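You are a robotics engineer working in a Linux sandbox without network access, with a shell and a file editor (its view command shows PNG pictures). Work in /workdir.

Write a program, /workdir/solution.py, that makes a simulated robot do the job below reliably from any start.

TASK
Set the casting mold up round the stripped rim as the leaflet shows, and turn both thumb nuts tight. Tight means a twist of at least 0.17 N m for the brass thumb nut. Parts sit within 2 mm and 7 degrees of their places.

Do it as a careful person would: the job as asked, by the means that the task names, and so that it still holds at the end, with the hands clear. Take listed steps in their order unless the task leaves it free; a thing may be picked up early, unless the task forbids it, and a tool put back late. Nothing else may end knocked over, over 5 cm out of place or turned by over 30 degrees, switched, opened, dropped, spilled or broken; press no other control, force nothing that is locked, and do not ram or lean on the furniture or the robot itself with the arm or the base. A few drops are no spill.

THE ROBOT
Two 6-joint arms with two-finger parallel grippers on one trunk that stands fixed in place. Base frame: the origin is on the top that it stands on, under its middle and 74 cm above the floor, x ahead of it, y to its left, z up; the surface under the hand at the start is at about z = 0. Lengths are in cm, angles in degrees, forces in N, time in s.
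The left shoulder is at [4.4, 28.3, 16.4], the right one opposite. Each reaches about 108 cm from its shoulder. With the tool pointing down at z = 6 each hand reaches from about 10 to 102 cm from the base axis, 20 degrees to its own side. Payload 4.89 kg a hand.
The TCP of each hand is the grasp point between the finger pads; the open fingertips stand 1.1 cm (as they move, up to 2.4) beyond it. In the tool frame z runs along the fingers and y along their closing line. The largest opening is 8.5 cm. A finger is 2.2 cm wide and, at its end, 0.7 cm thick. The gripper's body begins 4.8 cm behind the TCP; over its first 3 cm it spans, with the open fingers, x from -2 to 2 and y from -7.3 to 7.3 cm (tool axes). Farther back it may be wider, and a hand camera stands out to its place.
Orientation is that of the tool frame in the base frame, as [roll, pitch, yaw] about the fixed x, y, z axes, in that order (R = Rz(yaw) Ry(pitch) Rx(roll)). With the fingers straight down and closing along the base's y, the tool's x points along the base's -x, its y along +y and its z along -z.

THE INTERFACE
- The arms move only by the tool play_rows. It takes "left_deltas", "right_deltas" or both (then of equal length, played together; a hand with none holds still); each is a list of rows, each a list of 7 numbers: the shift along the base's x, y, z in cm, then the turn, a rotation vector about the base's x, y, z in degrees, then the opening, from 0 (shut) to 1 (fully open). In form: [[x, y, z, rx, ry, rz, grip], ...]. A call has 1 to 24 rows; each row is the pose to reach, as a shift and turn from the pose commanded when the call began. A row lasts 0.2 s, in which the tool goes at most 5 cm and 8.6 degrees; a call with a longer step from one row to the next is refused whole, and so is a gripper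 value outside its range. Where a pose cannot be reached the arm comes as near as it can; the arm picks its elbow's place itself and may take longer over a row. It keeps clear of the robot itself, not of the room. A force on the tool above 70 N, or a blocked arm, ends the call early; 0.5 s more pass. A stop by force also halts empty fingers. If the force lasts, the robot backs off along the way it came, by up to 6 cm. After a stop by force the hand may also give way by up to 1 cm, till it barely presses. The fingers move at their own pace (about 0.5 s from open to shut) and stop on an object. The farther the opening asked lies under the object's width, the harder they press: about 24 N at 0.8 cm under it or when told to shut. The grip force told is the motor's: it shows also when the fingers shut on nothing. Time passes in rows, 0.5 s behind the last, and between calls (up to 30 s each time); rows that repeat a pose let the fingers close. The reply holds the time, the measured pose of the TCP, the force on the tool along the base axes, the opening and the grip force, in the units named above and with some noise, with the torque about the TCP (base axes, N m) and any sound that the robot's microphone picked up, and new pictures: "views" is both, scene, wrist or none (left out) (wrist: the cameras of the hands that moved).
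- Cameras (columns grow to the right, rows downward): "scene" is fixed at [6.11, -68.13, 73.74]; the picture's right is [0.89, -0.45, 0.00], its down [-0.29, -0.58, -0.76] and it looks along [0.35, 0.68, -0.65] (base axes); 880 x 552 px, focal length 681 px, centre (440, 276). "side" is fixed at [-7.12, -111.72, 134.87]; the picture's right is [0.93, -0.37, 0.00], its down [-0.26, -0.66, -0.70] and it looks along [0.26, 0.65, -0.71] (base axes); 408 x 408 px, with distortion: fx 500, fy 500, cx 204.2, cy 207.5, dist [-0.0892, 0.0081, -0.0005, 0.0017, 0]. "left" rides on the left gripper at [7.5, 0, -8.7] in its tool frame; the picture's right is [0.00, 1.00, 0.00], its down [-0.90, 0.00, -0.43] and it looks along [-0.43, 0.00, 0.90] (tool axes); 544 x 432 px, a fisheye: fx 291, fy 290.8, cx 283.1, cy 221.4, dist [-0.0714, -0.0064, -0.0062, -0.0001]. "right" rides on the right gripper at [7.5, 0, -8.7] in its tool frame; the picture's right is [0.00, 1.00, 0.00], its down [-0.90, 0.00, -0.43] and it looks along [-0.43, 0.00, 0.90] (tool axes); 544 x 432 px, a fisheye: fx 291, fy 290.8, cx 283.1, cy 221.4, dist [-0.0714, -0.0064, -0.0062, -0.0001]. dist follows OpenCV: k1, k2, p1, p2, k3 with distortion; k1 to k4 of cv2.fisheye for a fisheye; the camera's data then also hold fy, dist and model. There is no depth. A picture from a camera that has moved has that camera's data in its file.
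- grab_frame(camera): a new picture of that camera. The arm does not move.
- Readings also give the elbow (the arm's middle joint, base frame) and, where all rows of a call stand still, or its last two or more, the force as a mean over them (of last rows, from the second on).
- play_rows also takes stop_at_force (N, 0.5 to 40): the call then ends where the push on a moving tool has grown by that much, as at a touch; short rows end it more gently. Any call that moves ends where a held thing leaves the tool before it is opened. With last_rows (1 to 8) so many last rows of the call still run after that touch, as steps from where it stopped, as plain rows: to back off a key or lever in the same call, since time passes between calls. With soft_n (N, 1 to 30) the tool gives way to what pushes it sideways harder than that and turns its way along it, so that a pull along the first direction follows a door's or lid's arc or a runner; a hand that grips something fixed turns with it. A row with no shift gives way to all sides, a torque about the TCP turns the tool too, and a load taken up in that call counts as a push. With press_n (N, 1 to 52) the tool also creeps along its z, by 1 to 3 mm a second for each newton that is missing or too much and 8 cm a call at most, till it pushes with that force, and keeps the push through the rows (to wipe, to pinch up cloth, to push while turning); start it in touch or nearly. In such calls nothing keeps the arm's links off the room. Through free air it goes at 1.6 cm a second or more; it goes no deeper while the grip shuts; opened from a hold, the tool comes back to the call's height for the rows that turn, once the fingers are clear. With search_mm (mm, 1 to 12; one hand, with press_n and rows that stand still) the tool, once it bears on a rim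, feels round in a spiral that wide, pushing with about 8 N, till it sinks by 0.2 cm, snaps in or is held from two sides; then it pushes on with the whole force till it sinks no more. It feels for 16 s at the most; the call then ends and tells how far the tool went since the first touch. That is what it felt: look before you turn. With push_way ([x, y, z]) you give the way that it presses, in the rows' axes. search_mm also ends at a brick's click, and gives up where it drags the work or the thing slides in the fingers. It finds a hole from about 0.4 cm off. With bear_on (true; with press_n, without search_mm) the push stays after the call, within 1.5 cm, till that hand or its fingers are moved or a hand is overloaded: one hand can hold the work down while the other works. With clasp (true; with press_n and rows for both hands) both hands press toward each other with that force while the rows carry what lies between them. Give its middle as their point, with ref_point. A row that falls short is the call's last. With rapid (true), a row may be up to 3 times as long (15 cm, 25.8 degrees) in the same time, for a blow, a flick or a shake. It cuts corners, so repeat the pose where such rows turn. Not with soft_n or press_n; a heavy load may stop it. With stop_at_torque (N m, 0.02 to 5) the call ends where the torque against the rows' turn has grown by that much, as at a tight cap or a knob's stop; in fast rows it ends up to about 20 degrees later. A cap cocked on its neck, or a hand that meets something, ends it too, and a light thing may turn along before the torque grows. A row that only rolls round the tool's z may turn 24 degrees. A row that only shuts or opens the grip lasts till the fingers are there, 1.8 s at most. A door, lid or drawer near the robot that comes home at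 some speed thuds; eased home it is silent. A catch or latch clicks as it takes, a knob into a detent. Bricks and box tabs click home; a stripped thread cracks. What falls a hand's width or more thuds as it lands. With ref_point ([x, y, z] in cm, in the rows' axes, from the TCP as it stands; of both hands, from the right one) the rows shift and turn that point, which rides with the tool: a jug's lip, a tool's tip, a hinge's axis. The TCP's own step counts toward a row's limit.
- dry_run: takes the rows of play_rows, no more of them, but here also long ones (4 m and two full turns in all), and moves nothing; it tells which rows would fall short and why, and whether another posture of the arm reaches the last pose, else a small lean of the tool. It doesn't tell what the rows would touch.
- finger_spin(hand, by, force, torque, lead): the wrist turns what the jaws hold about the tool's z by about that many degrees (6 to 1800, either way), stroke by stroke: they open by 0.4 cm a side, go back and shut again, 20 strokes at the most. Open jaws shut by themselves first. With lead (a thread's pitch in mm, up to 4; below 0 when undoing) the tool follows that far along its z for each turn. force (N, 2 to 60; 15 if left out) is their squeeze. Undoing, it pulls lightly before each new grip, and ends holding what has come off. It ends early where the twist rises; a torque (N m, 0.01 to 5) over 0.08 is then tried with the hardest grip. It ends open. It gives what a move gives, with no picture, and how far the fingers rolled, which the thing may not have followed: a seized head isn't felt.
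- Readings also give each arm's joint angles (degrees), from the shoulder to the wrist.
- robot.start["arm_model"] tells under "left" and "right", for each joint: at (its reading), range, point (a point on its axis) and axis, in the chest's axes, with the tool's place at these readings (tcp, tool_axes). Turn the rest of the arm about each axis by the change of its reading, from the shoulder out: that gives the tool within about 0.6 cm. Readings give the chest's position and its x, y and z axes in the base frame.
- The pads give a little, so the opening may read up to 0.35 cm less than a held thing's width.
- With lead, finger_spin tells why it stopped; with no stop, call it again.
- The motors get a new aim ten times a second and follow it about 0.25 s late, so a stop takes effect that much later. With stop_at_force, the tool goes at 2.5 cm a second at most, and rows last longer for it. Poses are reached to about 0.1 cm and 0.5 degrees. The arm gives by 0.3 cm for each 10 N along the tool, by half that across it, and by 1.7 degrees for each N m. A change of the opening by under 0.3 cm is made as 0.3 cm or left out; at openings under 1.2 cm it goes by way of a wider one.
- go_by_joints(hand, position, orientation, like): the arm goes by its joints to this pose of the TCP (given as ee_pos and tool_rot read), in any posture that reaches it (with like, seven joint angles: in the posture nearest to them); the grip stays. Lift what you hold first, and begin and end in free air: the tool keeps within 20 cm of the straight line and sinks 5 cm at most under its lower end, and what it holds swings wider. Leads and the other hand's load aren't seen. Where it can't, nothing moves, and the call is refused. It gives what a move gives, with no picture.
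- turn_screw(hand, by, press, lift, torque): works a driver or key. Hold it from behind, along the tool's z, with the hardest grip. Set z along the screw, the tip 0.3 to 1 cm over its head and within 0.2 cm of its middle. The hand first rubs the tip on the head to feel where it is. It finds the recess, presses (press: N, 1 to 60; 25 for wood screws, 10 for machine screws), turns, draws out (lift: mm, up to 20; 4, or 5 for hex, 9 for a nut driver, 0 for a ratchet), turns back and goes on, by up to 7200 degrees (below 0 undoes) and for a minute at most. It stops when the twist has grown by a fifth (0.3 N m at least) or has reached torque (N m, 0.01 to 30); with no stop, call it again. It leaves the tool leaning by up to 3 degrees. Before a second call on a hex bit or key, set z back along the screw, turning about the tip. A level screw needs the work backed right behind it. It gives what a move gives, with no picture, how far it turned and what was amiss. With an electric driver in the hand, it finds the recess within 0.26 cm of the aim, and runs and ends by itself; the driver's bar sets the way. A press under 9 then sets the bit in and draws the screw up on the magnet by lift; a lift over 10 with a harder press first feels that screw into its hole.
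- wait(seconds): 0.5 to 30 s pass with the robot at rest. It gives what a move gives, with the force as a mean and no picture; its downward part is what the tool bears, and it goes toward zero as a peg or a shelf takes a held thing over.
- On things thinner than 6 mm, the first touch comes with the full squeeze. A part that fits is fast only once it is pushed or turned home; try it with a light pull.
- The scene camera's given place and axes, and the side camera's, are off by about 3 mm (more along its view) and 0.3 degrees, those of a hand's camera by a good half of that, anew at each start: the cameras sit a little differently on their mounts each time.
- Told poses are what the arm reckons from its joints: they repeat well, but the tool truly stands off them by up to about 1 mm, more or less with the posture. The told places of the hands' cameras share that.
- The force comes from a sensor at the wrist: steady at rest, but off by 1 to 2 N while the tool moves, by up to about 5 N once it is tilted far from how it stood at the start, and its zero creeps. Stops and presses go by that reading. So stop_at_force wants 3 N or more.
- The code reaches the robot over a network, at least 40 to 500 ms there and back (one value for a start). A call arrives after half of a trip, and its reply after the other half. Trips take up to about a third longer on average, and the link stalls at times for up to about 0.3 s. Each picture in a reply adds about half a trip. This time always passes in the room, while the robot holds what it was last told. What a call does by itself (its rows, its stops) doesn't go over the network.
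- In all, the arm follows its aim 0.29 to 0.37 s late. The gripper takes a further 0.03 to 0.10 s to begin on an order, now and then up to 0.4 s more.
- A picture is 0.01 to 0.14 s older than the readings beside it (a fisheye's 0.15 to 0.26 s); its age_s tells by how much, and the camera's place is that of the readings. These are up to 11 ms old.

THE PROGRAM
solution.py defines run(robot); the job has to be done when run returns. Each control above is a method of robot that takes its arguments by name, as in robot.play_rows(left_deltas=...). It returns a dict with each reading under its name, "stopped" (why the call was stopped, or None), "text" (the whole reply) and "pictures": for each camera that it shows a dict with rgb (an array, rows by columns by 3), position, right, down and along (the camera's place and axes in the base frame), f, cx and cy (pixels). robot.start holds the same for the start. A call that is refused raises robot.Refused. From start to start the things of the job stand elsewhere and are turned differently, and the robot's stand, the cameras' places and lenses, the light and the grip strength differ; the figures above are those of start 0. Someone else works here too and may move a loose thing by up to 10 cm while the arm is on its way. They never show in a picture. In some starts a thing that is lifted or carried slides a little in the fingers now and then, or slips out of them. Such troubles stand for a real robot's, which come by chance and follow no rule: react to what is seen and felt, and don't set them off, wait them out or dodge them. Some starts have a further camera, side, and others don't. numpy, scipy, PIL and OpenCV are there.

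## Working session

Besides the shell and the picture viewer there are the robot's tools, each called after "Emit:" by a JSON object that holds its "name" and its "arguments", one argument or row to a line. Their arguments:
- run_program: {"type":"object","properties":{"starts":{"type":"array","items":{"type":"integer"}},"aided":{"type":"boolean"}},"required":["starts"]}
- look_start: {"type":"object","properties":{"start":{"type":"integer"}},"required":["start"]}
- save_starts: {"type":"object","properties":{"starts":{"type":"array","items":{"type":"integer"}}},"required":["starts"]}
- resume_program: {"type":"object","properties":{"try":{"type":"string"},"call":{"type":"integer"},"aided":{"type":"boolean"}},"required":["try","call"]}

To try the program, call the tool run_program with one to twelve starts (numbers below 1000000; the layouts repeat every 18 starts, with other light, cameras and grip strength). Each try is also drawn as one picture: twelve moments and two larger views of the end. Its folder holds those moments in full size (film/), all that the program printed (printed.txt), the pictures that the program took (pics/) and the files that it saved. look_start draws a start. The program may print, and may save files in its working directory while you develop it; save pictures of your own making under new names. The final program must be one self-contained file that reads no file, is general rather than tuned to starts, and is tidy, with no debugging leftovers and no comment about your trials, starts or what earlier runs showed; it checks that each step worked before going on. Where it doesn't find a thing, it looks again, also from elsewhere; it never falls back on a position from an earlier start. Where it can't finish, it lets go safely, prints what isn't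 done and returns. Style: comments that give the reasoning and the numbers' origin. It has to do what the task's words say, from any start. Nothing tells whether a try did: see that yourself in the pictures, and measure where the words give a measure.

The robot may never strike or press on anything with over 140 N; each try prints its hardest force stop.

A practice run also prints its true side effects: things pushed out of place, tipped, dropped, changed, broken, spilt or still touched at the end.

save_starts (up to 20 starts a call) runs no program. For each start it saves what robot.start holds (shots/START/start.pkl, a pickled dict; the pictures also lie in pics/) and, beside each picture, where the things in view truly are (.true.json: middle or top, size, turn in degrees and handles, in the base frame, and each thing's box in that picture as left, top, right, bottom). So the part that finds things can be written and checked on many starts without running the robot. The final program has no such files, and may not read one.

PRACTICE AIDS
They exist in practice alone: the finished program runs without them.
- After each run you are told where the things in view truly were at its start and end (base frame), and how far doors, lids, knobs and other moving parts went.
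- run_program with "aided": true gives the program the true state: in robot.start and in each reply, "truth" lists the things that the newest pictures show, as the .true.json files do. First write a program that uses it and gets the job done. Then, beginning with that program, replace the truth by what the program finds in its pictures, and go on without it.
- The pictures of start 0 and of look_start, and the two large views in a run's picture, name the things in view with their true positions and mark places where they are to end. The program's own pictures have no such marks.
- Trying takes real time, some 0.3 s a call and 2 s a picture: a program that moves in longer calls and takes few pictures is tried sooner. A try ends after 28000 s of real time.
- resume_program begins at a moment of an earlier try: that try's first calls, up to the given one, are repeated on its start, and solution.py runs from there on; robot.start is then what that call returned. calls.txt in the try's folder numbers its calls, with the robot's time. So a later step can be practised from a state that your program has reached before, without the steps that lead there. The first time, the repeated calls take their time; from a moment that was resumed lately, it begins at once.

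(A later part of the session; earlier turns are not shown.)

```bash
cd /workdir && cat build.sh && wc -l src/*.py && ls runs
```

```text
#!/bin/bash
# usage: build.sh exp <file> | dev ['python lines'] | final
cd /workdir
case $1 in
 exp) cat src/[0a-y]_*.py src/z_debug.py $2 > solution.py;;
 dev) (cat src/[0a-y]_*.py src/z_debug.py; echo "$2") > solution.py;;
 final) cat src/[0a-y]_*.py | grep -v '# DEBUG$' > solution.py;;
esac
python3 -c "import ast;ast.parse(open('solution.py').read())" && wc -l solution.py
  250 src/a_geometry.py
  147 src/b_parts.py
  136 src/c_vision.py
   96 src/d_finding.py
  153 src/e_hands.py
  209 src/f_bench.py
  406 src/g_job.py
   44 src/z_debug.py
 1441 total
002_start8
003_start0
004_start0
005_start0
006_start0
006_start1
006_start10
006_start11
006_start2
006_start3
006_start4
006_start5
006_start6
006_start7
006_start8
006_start9
007_start0
008_start0
009_start0
010_start0
011_start0
012_start0
013_start0
```

```bash
cd /workdir && cat src/a_geometry.py src/b_parts.py
```

```text
import functools
import typing

import cv2
import numpy as np
from scipy import ndimage
from scipy.spatial import ConvexHull
from scipy.spatial.transform import Rotation

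# ---------------------------------------------------------------------------
# Geometry (cm and degrees throughout)
# ---------------------------------------------------------------------------

X, Y, Z = np.eye(3)


def unit(v):
    return v / (np.linalg.norm(v, axis=-1, keepdims=True) + 1e-12)


def turn(vector):
    """The rotation matrix of a rotation vector."""
    return Rotation.from_rotvec(vector, degrees=True).as_matrix()


def turn_vector(matrix):
    return Rotation.from_matrix(matrix).as_rotvec(degrees=True)


def angle(a, b):
    return np.degrees(np.arctan2(np.linalg.norm(np.cross(a, b)), np.dot(a, b)))


def swing(a, b):
    """The smallest rotation that takes direction a to direction b."""
    return turn(unit(np.cross(a, b)) * angle(a, b))


def heading(v):
    return np.degrees(np.arctan2(v[1], v[0]))


def wrap(a):
    return (a + 180) % 360 - 180


class Pose:
    """A rigid placement: p -> R p + t."""

    def __init__(self, t=(0, 0, 0), R=np.eye(3)):
        self.t, self.R = np.array(t, float), np.array(R, float)

    def __call__(self, points):
        return np.asarray(points) @ self.R.T + self.t

    def __matmul__(self, other):
        return Pose(self(other.t), self.R @ other.R)

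    def inv(self):
        return Pose(-self.t @ self.R, self.R.T)

    def shifted(self, shift):
        return Pose(self.t + shift, self.R)

    def at_height(self, z):
        return Pose((*self.t[:2], z), self.R)

    def turned(self, R, about):
        return Pose(about + R @ (self.t - about), R @ self.R)

    @property
    def tilt(self):
        return angle(self.R[:, 2], Z)


def level(x, y, z, yaw=0.0):
    return Pose((x, y, z), turn(yaw * Z))


class Solid:
    """A convex body, kept as its planes and as points along its edges."""

    def __init__(self, corners, spacing=0.6):
        corners = np.array(corners, float)
        hull = ConvexHull(corners)
        planes = np.unique(hull.equations.round(5), axis=0)
        self.normals, self.offsets = planes[:, :3], planes[:, 3]
        pairs = {tuple(sorted((s[i], s[i - 1]))) for s in hull.simplices for i in range(3)}
        self.points = np.vstack([corners] + [
            np.linspace(corners[a], corners[b], int(np.linalg.norm(corners[a] - corners[b]) / spacing) + 2)[1:-1]
            for a, b in sorted(pairs)])
        self.middle = corners.mean(0)
        self.radius = np.linalg.norm(corners - self.middle, axis=1).max()

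    def distance(self, points, stretch=1.0):
        """How far points lie outside (at least); below zero inside. Gaps along z count stretch times."""
        return ((points @ self.normals.T + self.offsets) * np.where(abs(self.normals[:, 2]) > 0.99, stretch, 1)).max(1)

    def hides(self, points, eye):
        """Which points can't be seen from eye. Its own surface points stay in sight."""
        rate = (eye - points) @ self.normals.T
        rate[np.abs(rate) < 1e-9] = 1e-9
        cut = -(points @ self.normals.T + self.offsets + 0.015) / rate
        enter = np.where(rate < 0, cut, 0).max(1)
        leave = np.where(rate > 0, cut, 1).min(1)
        return np.maximum(enter, 0) < np.minimum(leave, 1)


def rectangle(x0, x1, y0, y1):
    return np.array([[x0, y0], [x1, y0], [x1, y1], [x0, y1]], float)


def polygon(x, y, radius, n, start=0.0):
    a = np.radians(start + np.arange(n) * 360 / n)
    return np.c_[x + radius * np.cos(a), y + radius * np.sin(a)]


def at_height(outline, z):
    return np.c_[outline, np.full(len(outline), float(z))]


def prism(outline, z0, z1, spacing=0.6):
    return Solid(np.vstack([at_height(outline, z0), at_height(outline, z1)]), spacing)


class Shape:
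    """What a thing looks like (edges) and the room it takes (solids), in its own axes.

    The origin is the middle of its underside and z is up when it is in place.
    """

    def __init__(self, size):
        self.size = np.array(size, float)
        self.face, self.face_height = [], size[2]     # its outline from above, then those of its windows
        self.middle = Z * size[2] / 2
        self.solids, self.lathes = [], []
        self.points, self.tangents = np.zeros((0, 3)), np.zeros((0, 3))

    def cloud(self):
        return np.vstack([solid.points for solid in self.solids])

    def add(self, points, tangents):
        self.points = np.vstack([self.points, points])
        self.tangents = np.vstack([self.tangents, np.broadcast_to(tangents, points.shape)])

    def line(self, a, b, spacing=0.25, trim=0.12):
        self.add(*along_line(np.array(a, float), np.array(b, float), spacing, trim))

    def loop(self, outline, z, **options):
        corners = at_height(outline, z)
        for a, b in zip(corners, np.roll(corners, 1, 0)):
            self.line(a, b, **options)

    def uprights(self, outline, z0, z1, **options):
        for x, y in outline:
            self.line((x, y, z0), (x, y, z1), **options)

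    def ring(self, x, y, z, radius):
        out = at_height(polygon(0, 0, 1, max(10, int(radius * 40))), 0)
        self.add(out * radius + (x, y, z), np.cross(Z, out))

    def lathe(self, x, y, *pieces):
        """A round body from convex pieces of its profile, each [(radius, z), ...] upward."""
        for piece in pieces:
            self.solids.append(Solid(np.vstack([at_height(polygon(x, y, r, 12), z) for r, z in piece]), 1.0))
        profile = [p for piece in pieces for p in piece]
        profile = [p for i, p in enumerate(profile) if i == 0 or p != profile[i - 1]]
        self.lathes.append((np.array([x, y, 0.0]), np.array([(0, profile[0][1]), *profile, (0, profile[-1][1])])))

    def edges(self, eye):
        """Points and directions of the edges that may show from eye."""
        found = [(self.points, self.tangents)]
        for centre, profile in self.lathes:
            found += [(p + centre, t) for p, t in lathe_edges(profile, eye - centre)]
        return np.vstack([p for p, _ in found]), np.vstack([t for _, t in found])


def along_line(a, b, spacing, trim):
    length = np.linalg.norm(b - a)
    end = min(trim / length, 0.5)
    points = a + np.linspace(end, 1 - end, int(max(length - 2 * trim, 0) / spacing + 1.5))[:, None] * (b - a)
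    return points, np.tile((b - a) / length, (len(points), 1))


def lathe_edges(profile, eye):
    """The outline of a round body as seen from eye, and its sharp rings."""
    normals = unit(np.diff(profile, axis=0)[:, ::-1] * (1, -1))
    away, bearing = np.hypot(*eye[:2]) + 1e-9, np.arctan2(eye[1], eye[0])
    for (r, z), below, above in zip(profile[1:-1], normals, normals[1:]):
        out = at_height(polygon(0, 0, 1, max(10, int(r * 45))), 0)
        sight = np.c_[out @ eye - r, np.full(len(out), eye[2] - z)]
        front_below, front_above = sight @ below > 0, sight @ above > 0
        sharp = below @ above < 0.5
        keep = (front_below | front_above) if sharp else (front_below != front_above)
        yield (out * r + z * Z)[keep], np.cross(Z, out)[keep]
    for (r0, z0), (r1, z1), (nr, nz) in zip(profile, profile[1:], normals):
        cosine = (r0 - nz * (eye[2] - z0) / nr) / away if abs(nr) > 1e-6 else 2
        if abs(cosine) < 1:
            for a in (bearing + np.arccos(cosine), bearing - np.arccos(cosine)):
                out = np.array([np.cos(a), np.sin(a), 0])
                yield along_line(out * r0 + z0 * Z, out * r1 + z1 * Z, 0.15, 0.1)


class Body:
    """A shape at a pose."""

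    def __init__(self, shape, pose):
        self.shape, self.pose = shape, pose

    @property
    def middle(self):
        return self.pose(self.shape.middle)

    def points(self):
        return self.pose(self.shape.cloud)

    def hides(self, points, eye):
        back = self.pose.inv()
        points, eye = back(points), back(eye)
        sight = unit(points - eye)
        hidden = np.zeros(len(points), bool)
        for solid in self.shape.solids:
            to = solid.middle - eye
            near = ~hidden & (to @ to - (sight @ to) ** 2 < solid.radius ** 2)
            if near.any():
                hidden[near] = solid.hides(points[near], eye)
        return hidden

    def distance(self, points, limit, stretch=1.0):
        """The least distance of points from it, or limit if that is smaller."""
        points, cloud, margin = self.pose.inv()(points), self.shape.cloud, max(limit, 0)
        points = points[((points > cloud.min(0) - margin) & (points < cloud.max(0) + margin)).all(1)]
        for solid in self.shape.solids if len(points) else ():
            limit = min(limit, solid.distance(points, stretch).min())
        return limit


def clearance(movers, bodies, limit, stretch=1.0):
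    """The least gap between movers and the bodies or the table, or limit if that is smaller."""
    for mover in movers:
        points = mover.points()
        limit = min(limit, stretch * points[:, 2].min())
        for body in bodies:
            others = body.points()
            if (others.min(0) < points.max(0) + limit).all() and (points.min(0) < others.max(0) + limit).all():
                limit = mover.distance(others, body.distance(points, limit, stretch), stretch)
    return limit


# ---------------------------------------------------------------------------
# The kit and the gripper. Sizes were measured on the parts, in close pictures
# and by touch. The mold's x runs from the domes' end to the cone's end.
# ---------------------------------------------------------------------------

SLAB_TOP, POST_TOP, WALL_TOP, STUD_TOP = 1.2, 5.2, 5.6, 7.8
PLATE_THICK, PIN_HIGH, FRAME_THICK = 1.2, 0.6, 0.8
PLATE_SIZE = 9.9, 5.9, PLATE_THICK
STUD_X = 7.0
DOME_PINS, RIM_PIN, CONE_PIN = ((-3.2, 1.8), (-3.2, -1.8)), (-0.4, 0.0), (3.1, 0.0)
STAND_SLOTS, STAND_FLOOR = (-5.1, -1.7, 1.7, 5.1), 0.4
BOARD_THICK = 0.6


def base_shape():
    shape = Shape((17.2, 10.0, STUD_TOP))
    slab = rectangle(-8.57, 8.57, -4.97, 4.97)
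    shape.face, shape.face_height = [slab], SLAB_TOP
    shape.loop(slab, SLAB_TOP, spacing=0.35)
    shape.solids.append(prism(slab, 0, SLAB_TOP, 1.0))
    post = np.array([[4.4, 2.4], [5.0, 2.4], [5.0, 2.9], [5.6, 2.9], [5.6, 2.4], [6.2, 2.4],
                     [6.2, 4.2], [4.4, 4.2], [4.4, 3.6], [4.9, 3.6], [4.9, 3.0], [4.4, 3.0]])
    for sx in (1, -1):
        for sy in (1, -1):
            shape.loop(post * (sx, sy), POST_TOP, spacing=0.28, trim=0.15)
            shape.uprights(post[[0, 1, 4, 5, 6, 7, 8, 11]] * (sx, sy), SLAB_TOP, POST_TOP, spacing=0.6, trim=0.3)
            for block in ((4.4, 5.0, 2.4, 3.0), (5.6, 6.2, 2.4, 4.2), (4.4, 6.2, 3.6, 4.2), (4.9, 6.2, 2.9, 4.2)):
                shape.solids.append(prism(rectangle(*block) * (sx, sy), SLAB_TOP, POST_TOP, 1.0))
        spacer = polygon(sx * STUD_X, 0, 0.65, 6, 30)
        shape.loop(spacer, WALL_TOP)
        shape.solids.append(prism(spacer, SLAB_TOP, WALL_TOP, 1.0))
        shape.lathe(sx * STUD_X, 0, [(0.29, WALL_TOP), (0.29, STUD_TOP)])
    return shape


def plate_shape():
    shape = Shape(PLATE_SIZE)
    corner = np.array([[4.95, 2.35], [4.35, 2.35], [4.35, 2.95]])
    outline = np.vstack([corner, corner[::-1] * (-1, 1), -corner, corner[::-1] * (1, -1)])
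    shape.face = [outline]
    shape.loop(outline, PLATE_THICK)
    shape.loop(outline, 0, spacing=0.4)
    shape.solids += [prism(rectangle(-4.95, 4.95, -2.35, 2.35), 0, PLATE_THICK),
                     prism(rectangle(-4.35, 4.35, -2.95, 2.95), 0, PLATE_THICK)]
    return with_pins(shape)


def with_pins(shape):
    for x, y in (*DOME_PINS, RIM_PIN, CONE_PIN):
        shape.lathe(x, y, [(0.22, PLATE_THICK), (0.22, PLATE_THICK + PIN_HIGH)])
    return shape


def wall_shape(length):
    shape = Shape((length, 0.5, 4.4))
    outline = rectangle(-length / 2, length / 2, -0.25, 0.25)
    shape.loop(outline, 4.4, spacing=0.15)
    shape.loop(outline, 0, spacing=0.15)
    shape.uprights(outline, 0, 4.4, spacing=0.2)
    shape.solids.append(prism(outline, 0, 4.4))
    return shape


def frame_shape():
    shape = Shape((16.0, 8.2, FRAME_THICK))
    outline, window = shape.face = rectangle(-8, 8, -4.1, 4.1), rectangle(-4.8, 4.8, -2.8, 2.8)
    for z, spacing in ((FRAME_THICK, 0.25), (0, 0.4)):
        shape.loop(outline, z, spacing=spacing, trim=0.6)
        shape.loop(window, z, spacing=spacing)
    for s in (1, -1):
        shape.ring(s * STUD_X, 0, FRAME_THICK, 0.38)
        shape.solids += [prism(rectangle(4.8, 8, -4.1, 4.1) * s, 0, FRAME_THICK),
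                         prism(rectangle(-8, 8, 2.8, 4.1) * s, 0, FRAME_THICK)]
    return shape


def round_shape(*pieces, bore=None):
    radius, height = max(r for piece in pieces for r, _ in piece), pieces[-1][-1][1]
    shape = Shape((2 * radius, 2 * radius, height))
    shape.face = [polygon(0, 0, radius, 24)]
    shape.lathe(0, 0, *pieces)
    if bore:
        shape.ring(0, 0, height, bore)
    return shape


def stand_shape():
    """The walls' stand: its slots run along x, like the walls in it."""
    shape = Shape((11.6, 12.8, 1.4))
    outline = rectangle(-5.8, 5.8, -6.4, 6.4)
    shape.face = [outline]
    shape.loop(outline, 1.4, spacing=0.4)
    shape.solids.append(prism(outline, 0, 1.4, 1.0))
    return shape


def leaflet_shape():
    """The leaflet leans back along x. From above, only the strip along its foot shows true."""
    shape = Shape((27, 42, 27))
    shape.face, shape.face_height = [rectangle(0, 3, -21, 21)], 0
    shape.solids.append(Solid([(x, y, z) for x, z in ((0, 0), (13.7, 27), (27, 0)) for y in (-21, 21)], 2.0))
    return shape


LEAFLET, PINS = leaflet_shape(), with_pins(Shape(PLATE_SIZE))
BASE, PLATE, FRAME, STAND = base_shape(), plate_shape(), frame_shape(), stand_shape()
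SHORT_WALL, LONG_WALL = wall_shape(5.7), wall_shape(9.7)
DOME = round_shape([(0.7, 0), (0.7, 1.1), (0.66, 1.27), (0.54, 1.42), (0.35, 1.54), (0.12, 1.6)])
RIM = round_shape([(1.8, 0), (1.8, 1.8)], bore=0.3)
CONE = round_shape([(0.72, 0), (0.72, 1.0)], [(0.72, 1.0), (1.2, 2.4), (1.2, 3.2)])
NUT = round_shape([(0.7, 0), (0.7, 0.4)], [(1.22, 0.4), (1.22, 1.4)], bore=0.31)

FULL_OPEN = 8.53


def fingertip(opening):
    """How far the fingertips stand beyond the TCP; they swing on a linkage."""
    return np.interp(opening, (0, 1.4, 2.5, 3.6, 5.0, 6.0, 7.0, 8.1, 8.53),
                     (2.38, 2.39, 2.36, 2.28, 2.08, 1.88, 1.60, 1.22, 1.07))


@functools.cache
def gripper_shape(opening, camera):
    """The hand in the tool's axes: pads, links, body, wrist, the box opposite the camera, and that."""
    shape = Shape((0, 0, 0))
    inner, tip = opening / 2, fingertip(opening)
    root = tip - 3.75
    for s in (1, -1):
        links = [(1.3, inner, root), (1.3, inner + 1.4, root), (1.3, inner + 3.1, root - 0.8),
                 (1.3, 6.3 + 0.03 * opening, -6.2 - 0.3 * opening), (1.9, 3.7, -9.0), (1.9, 0.6, -9.0),
                 (1.9, 0.4 + 0.45 * inner, root - 2.6)]
        shape.solids += [
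            prism(rectangle(-1.1, 1.1, s * inner, s * (inner + 0.75)), root, tip, 0.4),
            prism(rectangle(-0.85, 0.85, s * (inner + 0.7), s * (inner + 1.35)), root, tip - 0.55),
            Solid([(side * x, s * y, z) for x, y, z in links for side in (1, -1)], 1.5)]
    shape.solids += [prism(rectangle(-2, 2, -3.9, 3.9), -8.0, -4.8, 2.0),
                     prism(polygon(0, 0, 4.2, 8), -28.0, -7.8, 3.0),
                     prism(rectangle(-5.6, 0, -2.2, 2.2), -12.0, -8.0, 2.0)]
    if camera:
        shape.solids.append(prism(rectangle(3, 9.3, -2.2, 2.2), -11.8, -8.0, 2.0))
    return shape


def gripper(pose, opening, camera=True):
    return Body(gripper_shape(round(float(opening), 1), camera), pose)
```

```bash
cd /workdir && cat src/c_vision.py src/d_finding.py
```

```text
# ---------------------------------------------------------------------------
# Measuring: a shape's edges are laid over the pictures and moved till they fit
# ---------------------------------------------------------------------------

class View:
    """One picture of a hand's fisheye camera."""

    def __init__(self, picture, mount, own_hand):
        self.image = np.asarray(picture["rgb"], np.float32)
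        axes = np.array([picture["right"], picture["down"], picture["along"]]).T
        self.told = Pose(picture["position"], Rotation.from_matrix(axes).as_matrix())
        self.pose = self.told @ mount
        self.focal = np.array([picture["f"], picture.get("fy", picture["f"])])
        self.centre = np.array([picture["cx"], picture["cy"]])
        self.bend = np.r_[np.array(picture["dist"])[::-1], 1.0]
        self.own_hand = own_hand

    def project(self, points):
        p = (points - self.pose.t) @ self.pose.R
        off = np.hypot(p[..., 0], p[..., 1]) + 1e-9
        theta = np.minimum(np.arctan2(off, p[..., 2]), 1.3)
        return self.centre + self.focal * p[..., :2] * (theta * np.polyval(self.bend, theta ** 2) / off)[..., None]

    def within(self, pixels, border=4):
        """Inside the picture and its round field, which is 282 px in radius."""
        size = np.array(self.image.shape[1::-1])
        return (((pixels > border) & (pixels < size - 1 - border)).all(-1)
                & (np.linalg.norm(pixels - self.centre, axis=-1) < 276 - border))

    def sees(self, points, bodies=()):
        seen = self.within(self.project(points))
        for body in (self.own_hand, *bodies):
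            if seen.any():
                seen[seen] = ~body.hides(points[seen], self.pose.t)
        return seen

    def sample(self, pixels):
        pixels = pixels.astype(np.float32)
        return cv2.remap(self.image, pixels[..., 0], pixels[..., 1], cv2.INTER_LINEAR,
                         borderMode=cv2.BORDER_REPLICATE)

    def edges(self, body, others=()):
        """The body's edge points in sight: where they are, their pixels and the normals there."""
        points, tangents = body.shape.edges(body.pose.inv()(self.pose.t))
        points, tangents = body.pose(points), tangents @ body.pose.R.T
        seen = self.sees(points, (body, *others))
        points, tangents = points[seen], tangents[seen]
        pixels = self.project(points)
        along = self.project(points + 0.01 * tangents) - pixels
        # An edge that points at the camera has no length in the picture.
        keep = np.linalg.norm(along, axis=1) > 0.2 * 0.01 * self.focal[0] / np.linalg.norm(points - self.pose.t, axis=1)
        return points[keep], pixels[keep], unit(along[keep])[:, ::-1] * (-1, 1)

    def nearest_edge(self, pixels, normals, reach):
        """Along each normal, the offset (px) and the steepness of the likeliest change in colour."""
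        steps = np.arange(-reach - 1.5, reach + 1.51, 0.25)
        line = pixels[:, None] + steps[:, None] * normals[:, None]
        aside = 0.7 * normals[:, None, ::-1] * (-1, 1)
        profile = (self.sample(line - aside) + self.sample(line) + self.sample(line + aside)) / 3
        slope = 4 * np.linalg.norm(ndimage.gaussian_filter1d(profile, 2.5, axis=1, order=1), axis=2)
        mid = slope[:, 6:-6]
        peaks = (mid >= slope[:, 5:-7]) & (mid >= slope[:, 7:-5])
        merit = np.sqrt(mid) * peaks * np.exp(-0.5 * (steps[6:-6] / (0.9 * reach)) ** 2)
        best, rows = merit.argmax(1) + 6, np.arange(len(pixels))
        a, b, c = (slope[rows, best + k] for k in (-1, 0, 1))
        offset = steps[best] + 0.25 * np.clip(0.5 * (a - c) / np.minimum(a - 2 * b + c, -1e-6), -1, 1)
        return offset, b * peaks.any(1)


def crowded(pixels, normals):
    """Edges with a parallel one under 2.5 px away: blur runs the two together."""
    gap = pixels[:, None] - pixels
    across = np.abs((gap * normals[:, None]).sum(2))
    close = ((gap ** 2).sum(2) < 20) & (np.abs(normals @ normals.T) > 0.95)
    return (close & (across > 0.8) & (across < 2.5)).any(1)


# How far each of a pose's six numbers (shift, then turn, in the thing's own
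# axes) is expected to be off before the fit.
FIXED = np.full(6, 1e-4)
FLAT = np.array([1, 1, 0.15, 0.1, 0.1, 10])
ARM = np.array([0.03, 0.03, 0.03, 0.03, 0.03, 0.03])      # from one posture to the next
MOUNT = np.array([0.2, 0.2, 0.2, 0.2, 0.2, 0.2])          # a camera on its mount, as the maker gives it


def nudged(pose, step, about):
    R = turn(step[3:])
    return pose @ Pose(step[:3] + about - R @ about, R)


def fit(views, bodies, slack, others=(), view_slack=FIXED, mount_slack=FIXED, reaches=(4, 3, 2, 1.5, 1.5)):
    """Move the bodies (and, as far as their slack allows, the views) till edges and pictures agree.

    Returns each body's support, the share of its edge points in sight that lie
    within 0.8 px of an edge in the picture, and the turn and shift common to
    all views, which is the error of the camera's mount.
    """
    body_start, view_start = [b.pose for b in bodies], [v.pose for v in views]
    spread = np.concatenate([*slack, *[view_slack] * len(views), mount_slack])
    steps = np.zeros((len(bodies) + len(views) + 1, 6))
    for reach in reaches:
        rows, misses, weights, owners = [np.zeros((0, steps.size))], [[]], [[]], [[]]
        for k, view in enumerate(views):
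            for j, body in enumerate(bodies):
                points, pixels, normals = view.edges(body, [b for b in (*bodies, *others) if b is not body])
                if len(points) < 3:
                    continue
                offset, steepness = view.nearest_edge(pixels, normals, reach)
                pull = np.stack([((view.project(points + 0.01 * e) - pixels) * normals).sum(1) for e in (X, Y, Z)], 1) * 100
                row = np.zeros((len(points), len(steps), 6))
                row[:, j] = np.c_[pull @ body.pose.R, np.radians(np.cross(points - body.middle, pull)) @ body.pose.R]
                row[:, -1] = row[:, len(bodies) + k] = -np.c_[
                    pull @ view.pose.R, np.radians(np.cross(points - view.pose.t, pull)) @ view.pose.R]
                rows.append(row.reshape(len(points), -1))
                misses.append(offset)
                # Grain makes slopes of up to about 2 levels a pixel.
                weights.append(np.clip((steepness - 2) / 6, 0, 1) * np.where(crowded(pixels, normals), 0.2, 1))
                owners.append(np.where(steepness > 2.5, j, -1 - j))
        rows, misses, weights, owners = np.vstack(rows), *map(np.concatenate, (misses, weights, owners))
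        change = np.zeros(steps.size)
        for _ in range(6):
            left = misses - rows @ change
            # Neighbouring points err together, so each counts as good to 0.7 px only.
            w = weights / (1 + (left / (0.35 * reach)) ** 2) ** 2 / 0.7 ** 2
            change = np.linalg.solve(rows.T @ (rows * w[:, None]) + np.diag(spread ** -2.0),
                                     rows.T @ (w * misses) - steps.ravel() / spread ** 2)
        steps += change.reshape(steps.shape)
        for body, start, step in zip(bodies, body_start, steps):
            body.pose = nudged(start, step, body.shape.middle)
        for view, start, step in zip(views, view_start, steps[len(bodies):]):
            view.pose = nudged(start, step + steps[-1], np.zeros(3))
    good = np.abs(misses - rows @ change) < 0.8
    support = [(good & (owners == j)).sum() / (((owners == j) | (owners == -1 - j)).sum() + 5) for j in range(len(bodies))]
    return support, nudged(Pose(), steps[-1], np.zeros(3))


# ---------------------------------------------------------------------------
# Finding: several pictures are merged into a view from above, and searched
# for each thing's colour within its outline
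# ---------------------------------------------------------------------------

def colours(rgb):
    """Brightness, blue over red, and green over both. As logarithms, the last two hardly mind shade."""
    r, g, b = np.moveaxis(np.log(rgb + 8), -1, 0)
    return np.stack([(r + g + b) / 3, b - r, g - (r + b) / 2], -1)


# The lowest and the highest colour of each thing, from deep shade to glare.
YELLOW = (3.6, -2.6, 0.17), (5.6, -0.4, 1.2)
WHITE = (4.7, -0.15, -0.04), (5.6, 0.15, 0.05)
BLUE = (3.0, 0.3, -0.06), (5.4, 1.4, 0.12)
COLOURS = {
    BASE: WHITE, LEAFLET: WHITE, DOME: YELLOW, NUT: YELLOW,
    PLATE: ((3.2, -0.4, 0.22), (5.5, 0.2, 0.8)),
    CONE: ((3.0, -2.4, -1.0), (5.5, -0.25, -0.13)),
    RIM: ((4.2, -0.55, 0.02), (5.6, -0.05, 0.14)),
    FRAME: ((3.0, -0.15, -0.04), (4.7, 0.2, 0.05)),
    STAND: ((3.4, -0.9, -0.02), (5.1, -0.25, 0.12)),
}
COLOUR_NOISE = np.array([0.2, 0.08, 0.04])


def likeness(colour, limits):
    beyond = np.maximum(np.maximum(limits[0] - colour, colour - limits[1]), 0) / COLOUR_NOISE
    return np.exp(-0.5 * (beyond ** 2).sum(-1)).astype(np.float32)


class TopView:
    """An area at one height, as the median of the pictures: what is higher or lower, and glare, fade out."""

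    def __init__(self, views, area, height, cell):
        self.cell, self.height = cell, height
        self.grid = np.stack(np.meshgrid(np.arange(*area[:2], cell), np.arange(*area[2:], cell), [height]), -1)[:, :, 0]
        sparse = self.grid[::4, ::4]
        layers = []
        for view in views:
            seen = ndimage.binary_erosion(view.sees(sparse.reshape(-1, 3)).reshape(sparse.shape[:2]), border_value=1)
            seen = np.kron(seen, np.ones((4, 4), bool))[:len(self.grid), :self.grid.shape[1]]
            layers.append(np.where(seen[..., None], colours(view.sample(view.project(self.grid))), np.inf))
        layers = np.sort(layers, 0)
        count = np.isfinite(layers).sum(0, keepdims=True)
        median = sum(np.take_along_axis(layers, k, 0)[0] for k in ((count - 1) // 2, count // 2)) / 2
        self.seen = count[0, ..., 0] > 0
        self.colour = median[tuple(ndimage.distance_transform_edt(~self.seen, return_indices=True)[1])]
        # Edges as vectors of the doubled angle, so that it doesn't matter which side is the lighter.
        scaled = self.colour / COLOUR_NOISE
        gy, gx = (ndimage.gaussian_filter(scaled, (1.2, 1.2, 0), order=o) for o in ((1, 0, 0), (0, 1, 0)))
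        power = (gx ** 2 + gy ** 2).sum(-1) + 0.25 ** 2
        self.edges = [(e.sum(-1) / power * self.seen).astype(np.float32) for e in (gx ** 2 - gy ** 2, 2 * gx * gy)]

    def merit(self, shape, yaw, colour):
        """At every place, how well the shape's outline, turned by yaw, lies on edges and holds its colour."""
        outlines = [turn(yaw * Z)[:2, :2] @ outline.T / self.cell for outline in shape.face]
        half = int(np.abs(outlines[0]).max()) + 2
        inside, *edges = np.zeros((3, 2 * half + 1, 2 * half + 1), np.float32)
        cv2.fillPoly(inside, [(16 * (o.T + half)).astype(np.int32) for o in outlines], 1.0, shift=4)
        for outline in outlines:
            for a, b in zip(outline.T, np.roll(outline.T, 1, 0)):
                columns, rows = np.rint(np.linspace(a, b, int(np.linalg.norm(b - a)) + 2) + half).astype(int).T
                across = 2 * np.radians(heading(b - a) + 90)
                edges[0][rows, columns], edges[1][rows, columns] = np.cos(across), np.sin(across)
        total = lambda image, kernel: cv2.filter2D(image, -1, kernel, borderType=cv2.BORDER_CONSTANT)
        return (np.maximum(sum(map(total, self.edges, edges)) / np.hypot(*edges).sum(), 0)
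                * total(colour, inside / inside.sum()))

    def matches(self, shape, yaws):
        """The likeliest places of a shape, the best first, as (merit, pose)."""
        colour = likeness(self.colour, COLOURS[shape]) * self.seen
        merits = np.array([self.merit(shape, yaw, colour) for yaw in yaws])
        merit = merits.max(0)
        peaks = (merit == ndimage.maximum_filter(merit, int(min(shape.size[:2]) / self.cell) | 1)) & (merit > 0.05)
        return [(merit[i, j], level(*self.grid[i, j, :2], self.height - shape.face_height, yaws[merits[:, i, j].argmax()]))
                for i, j in sorted(zip(*peaks.nonzero()), key=lambda at: -merit[at])]

    def centre_of(self, shape, near):
        """The middle of the patch of a small part's colour, whichever way the part lies."""
        weight = likeness(self.colour, COLOURS[shape]) * self.seen
        for _ in range(2):
            close = weight * (np.linalg.norm(self.grid[..., :2] - near[:2], axis=-1) < 0.8 * shape.size[2]) + 1e-9
            near = np.tensordot(close, self.grid, 2) / close.sum()
        return near

    def board(self):
        """The blue board that the kit lies on, as far as it is in view."""
        blue = ndimage.binary_opening(likeness(self.colour, BLUE) * self.seen > 0.5, iterations=3)
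        labels = ndimage.label(blue)[0]
        points = self.grid[labels == np.bincount(labels.ravel(), blue.ravel()).argmax()][:, :2]
        shape = Shape((0, 0, BOARD_THICK))
        shape.solids.append(prism(cv2.boxPoints(cv2.minAreaRect(points.astype(np.float32))), -1, BOARD_THICK, 0.5))
        return Body(shape, Pose())
```

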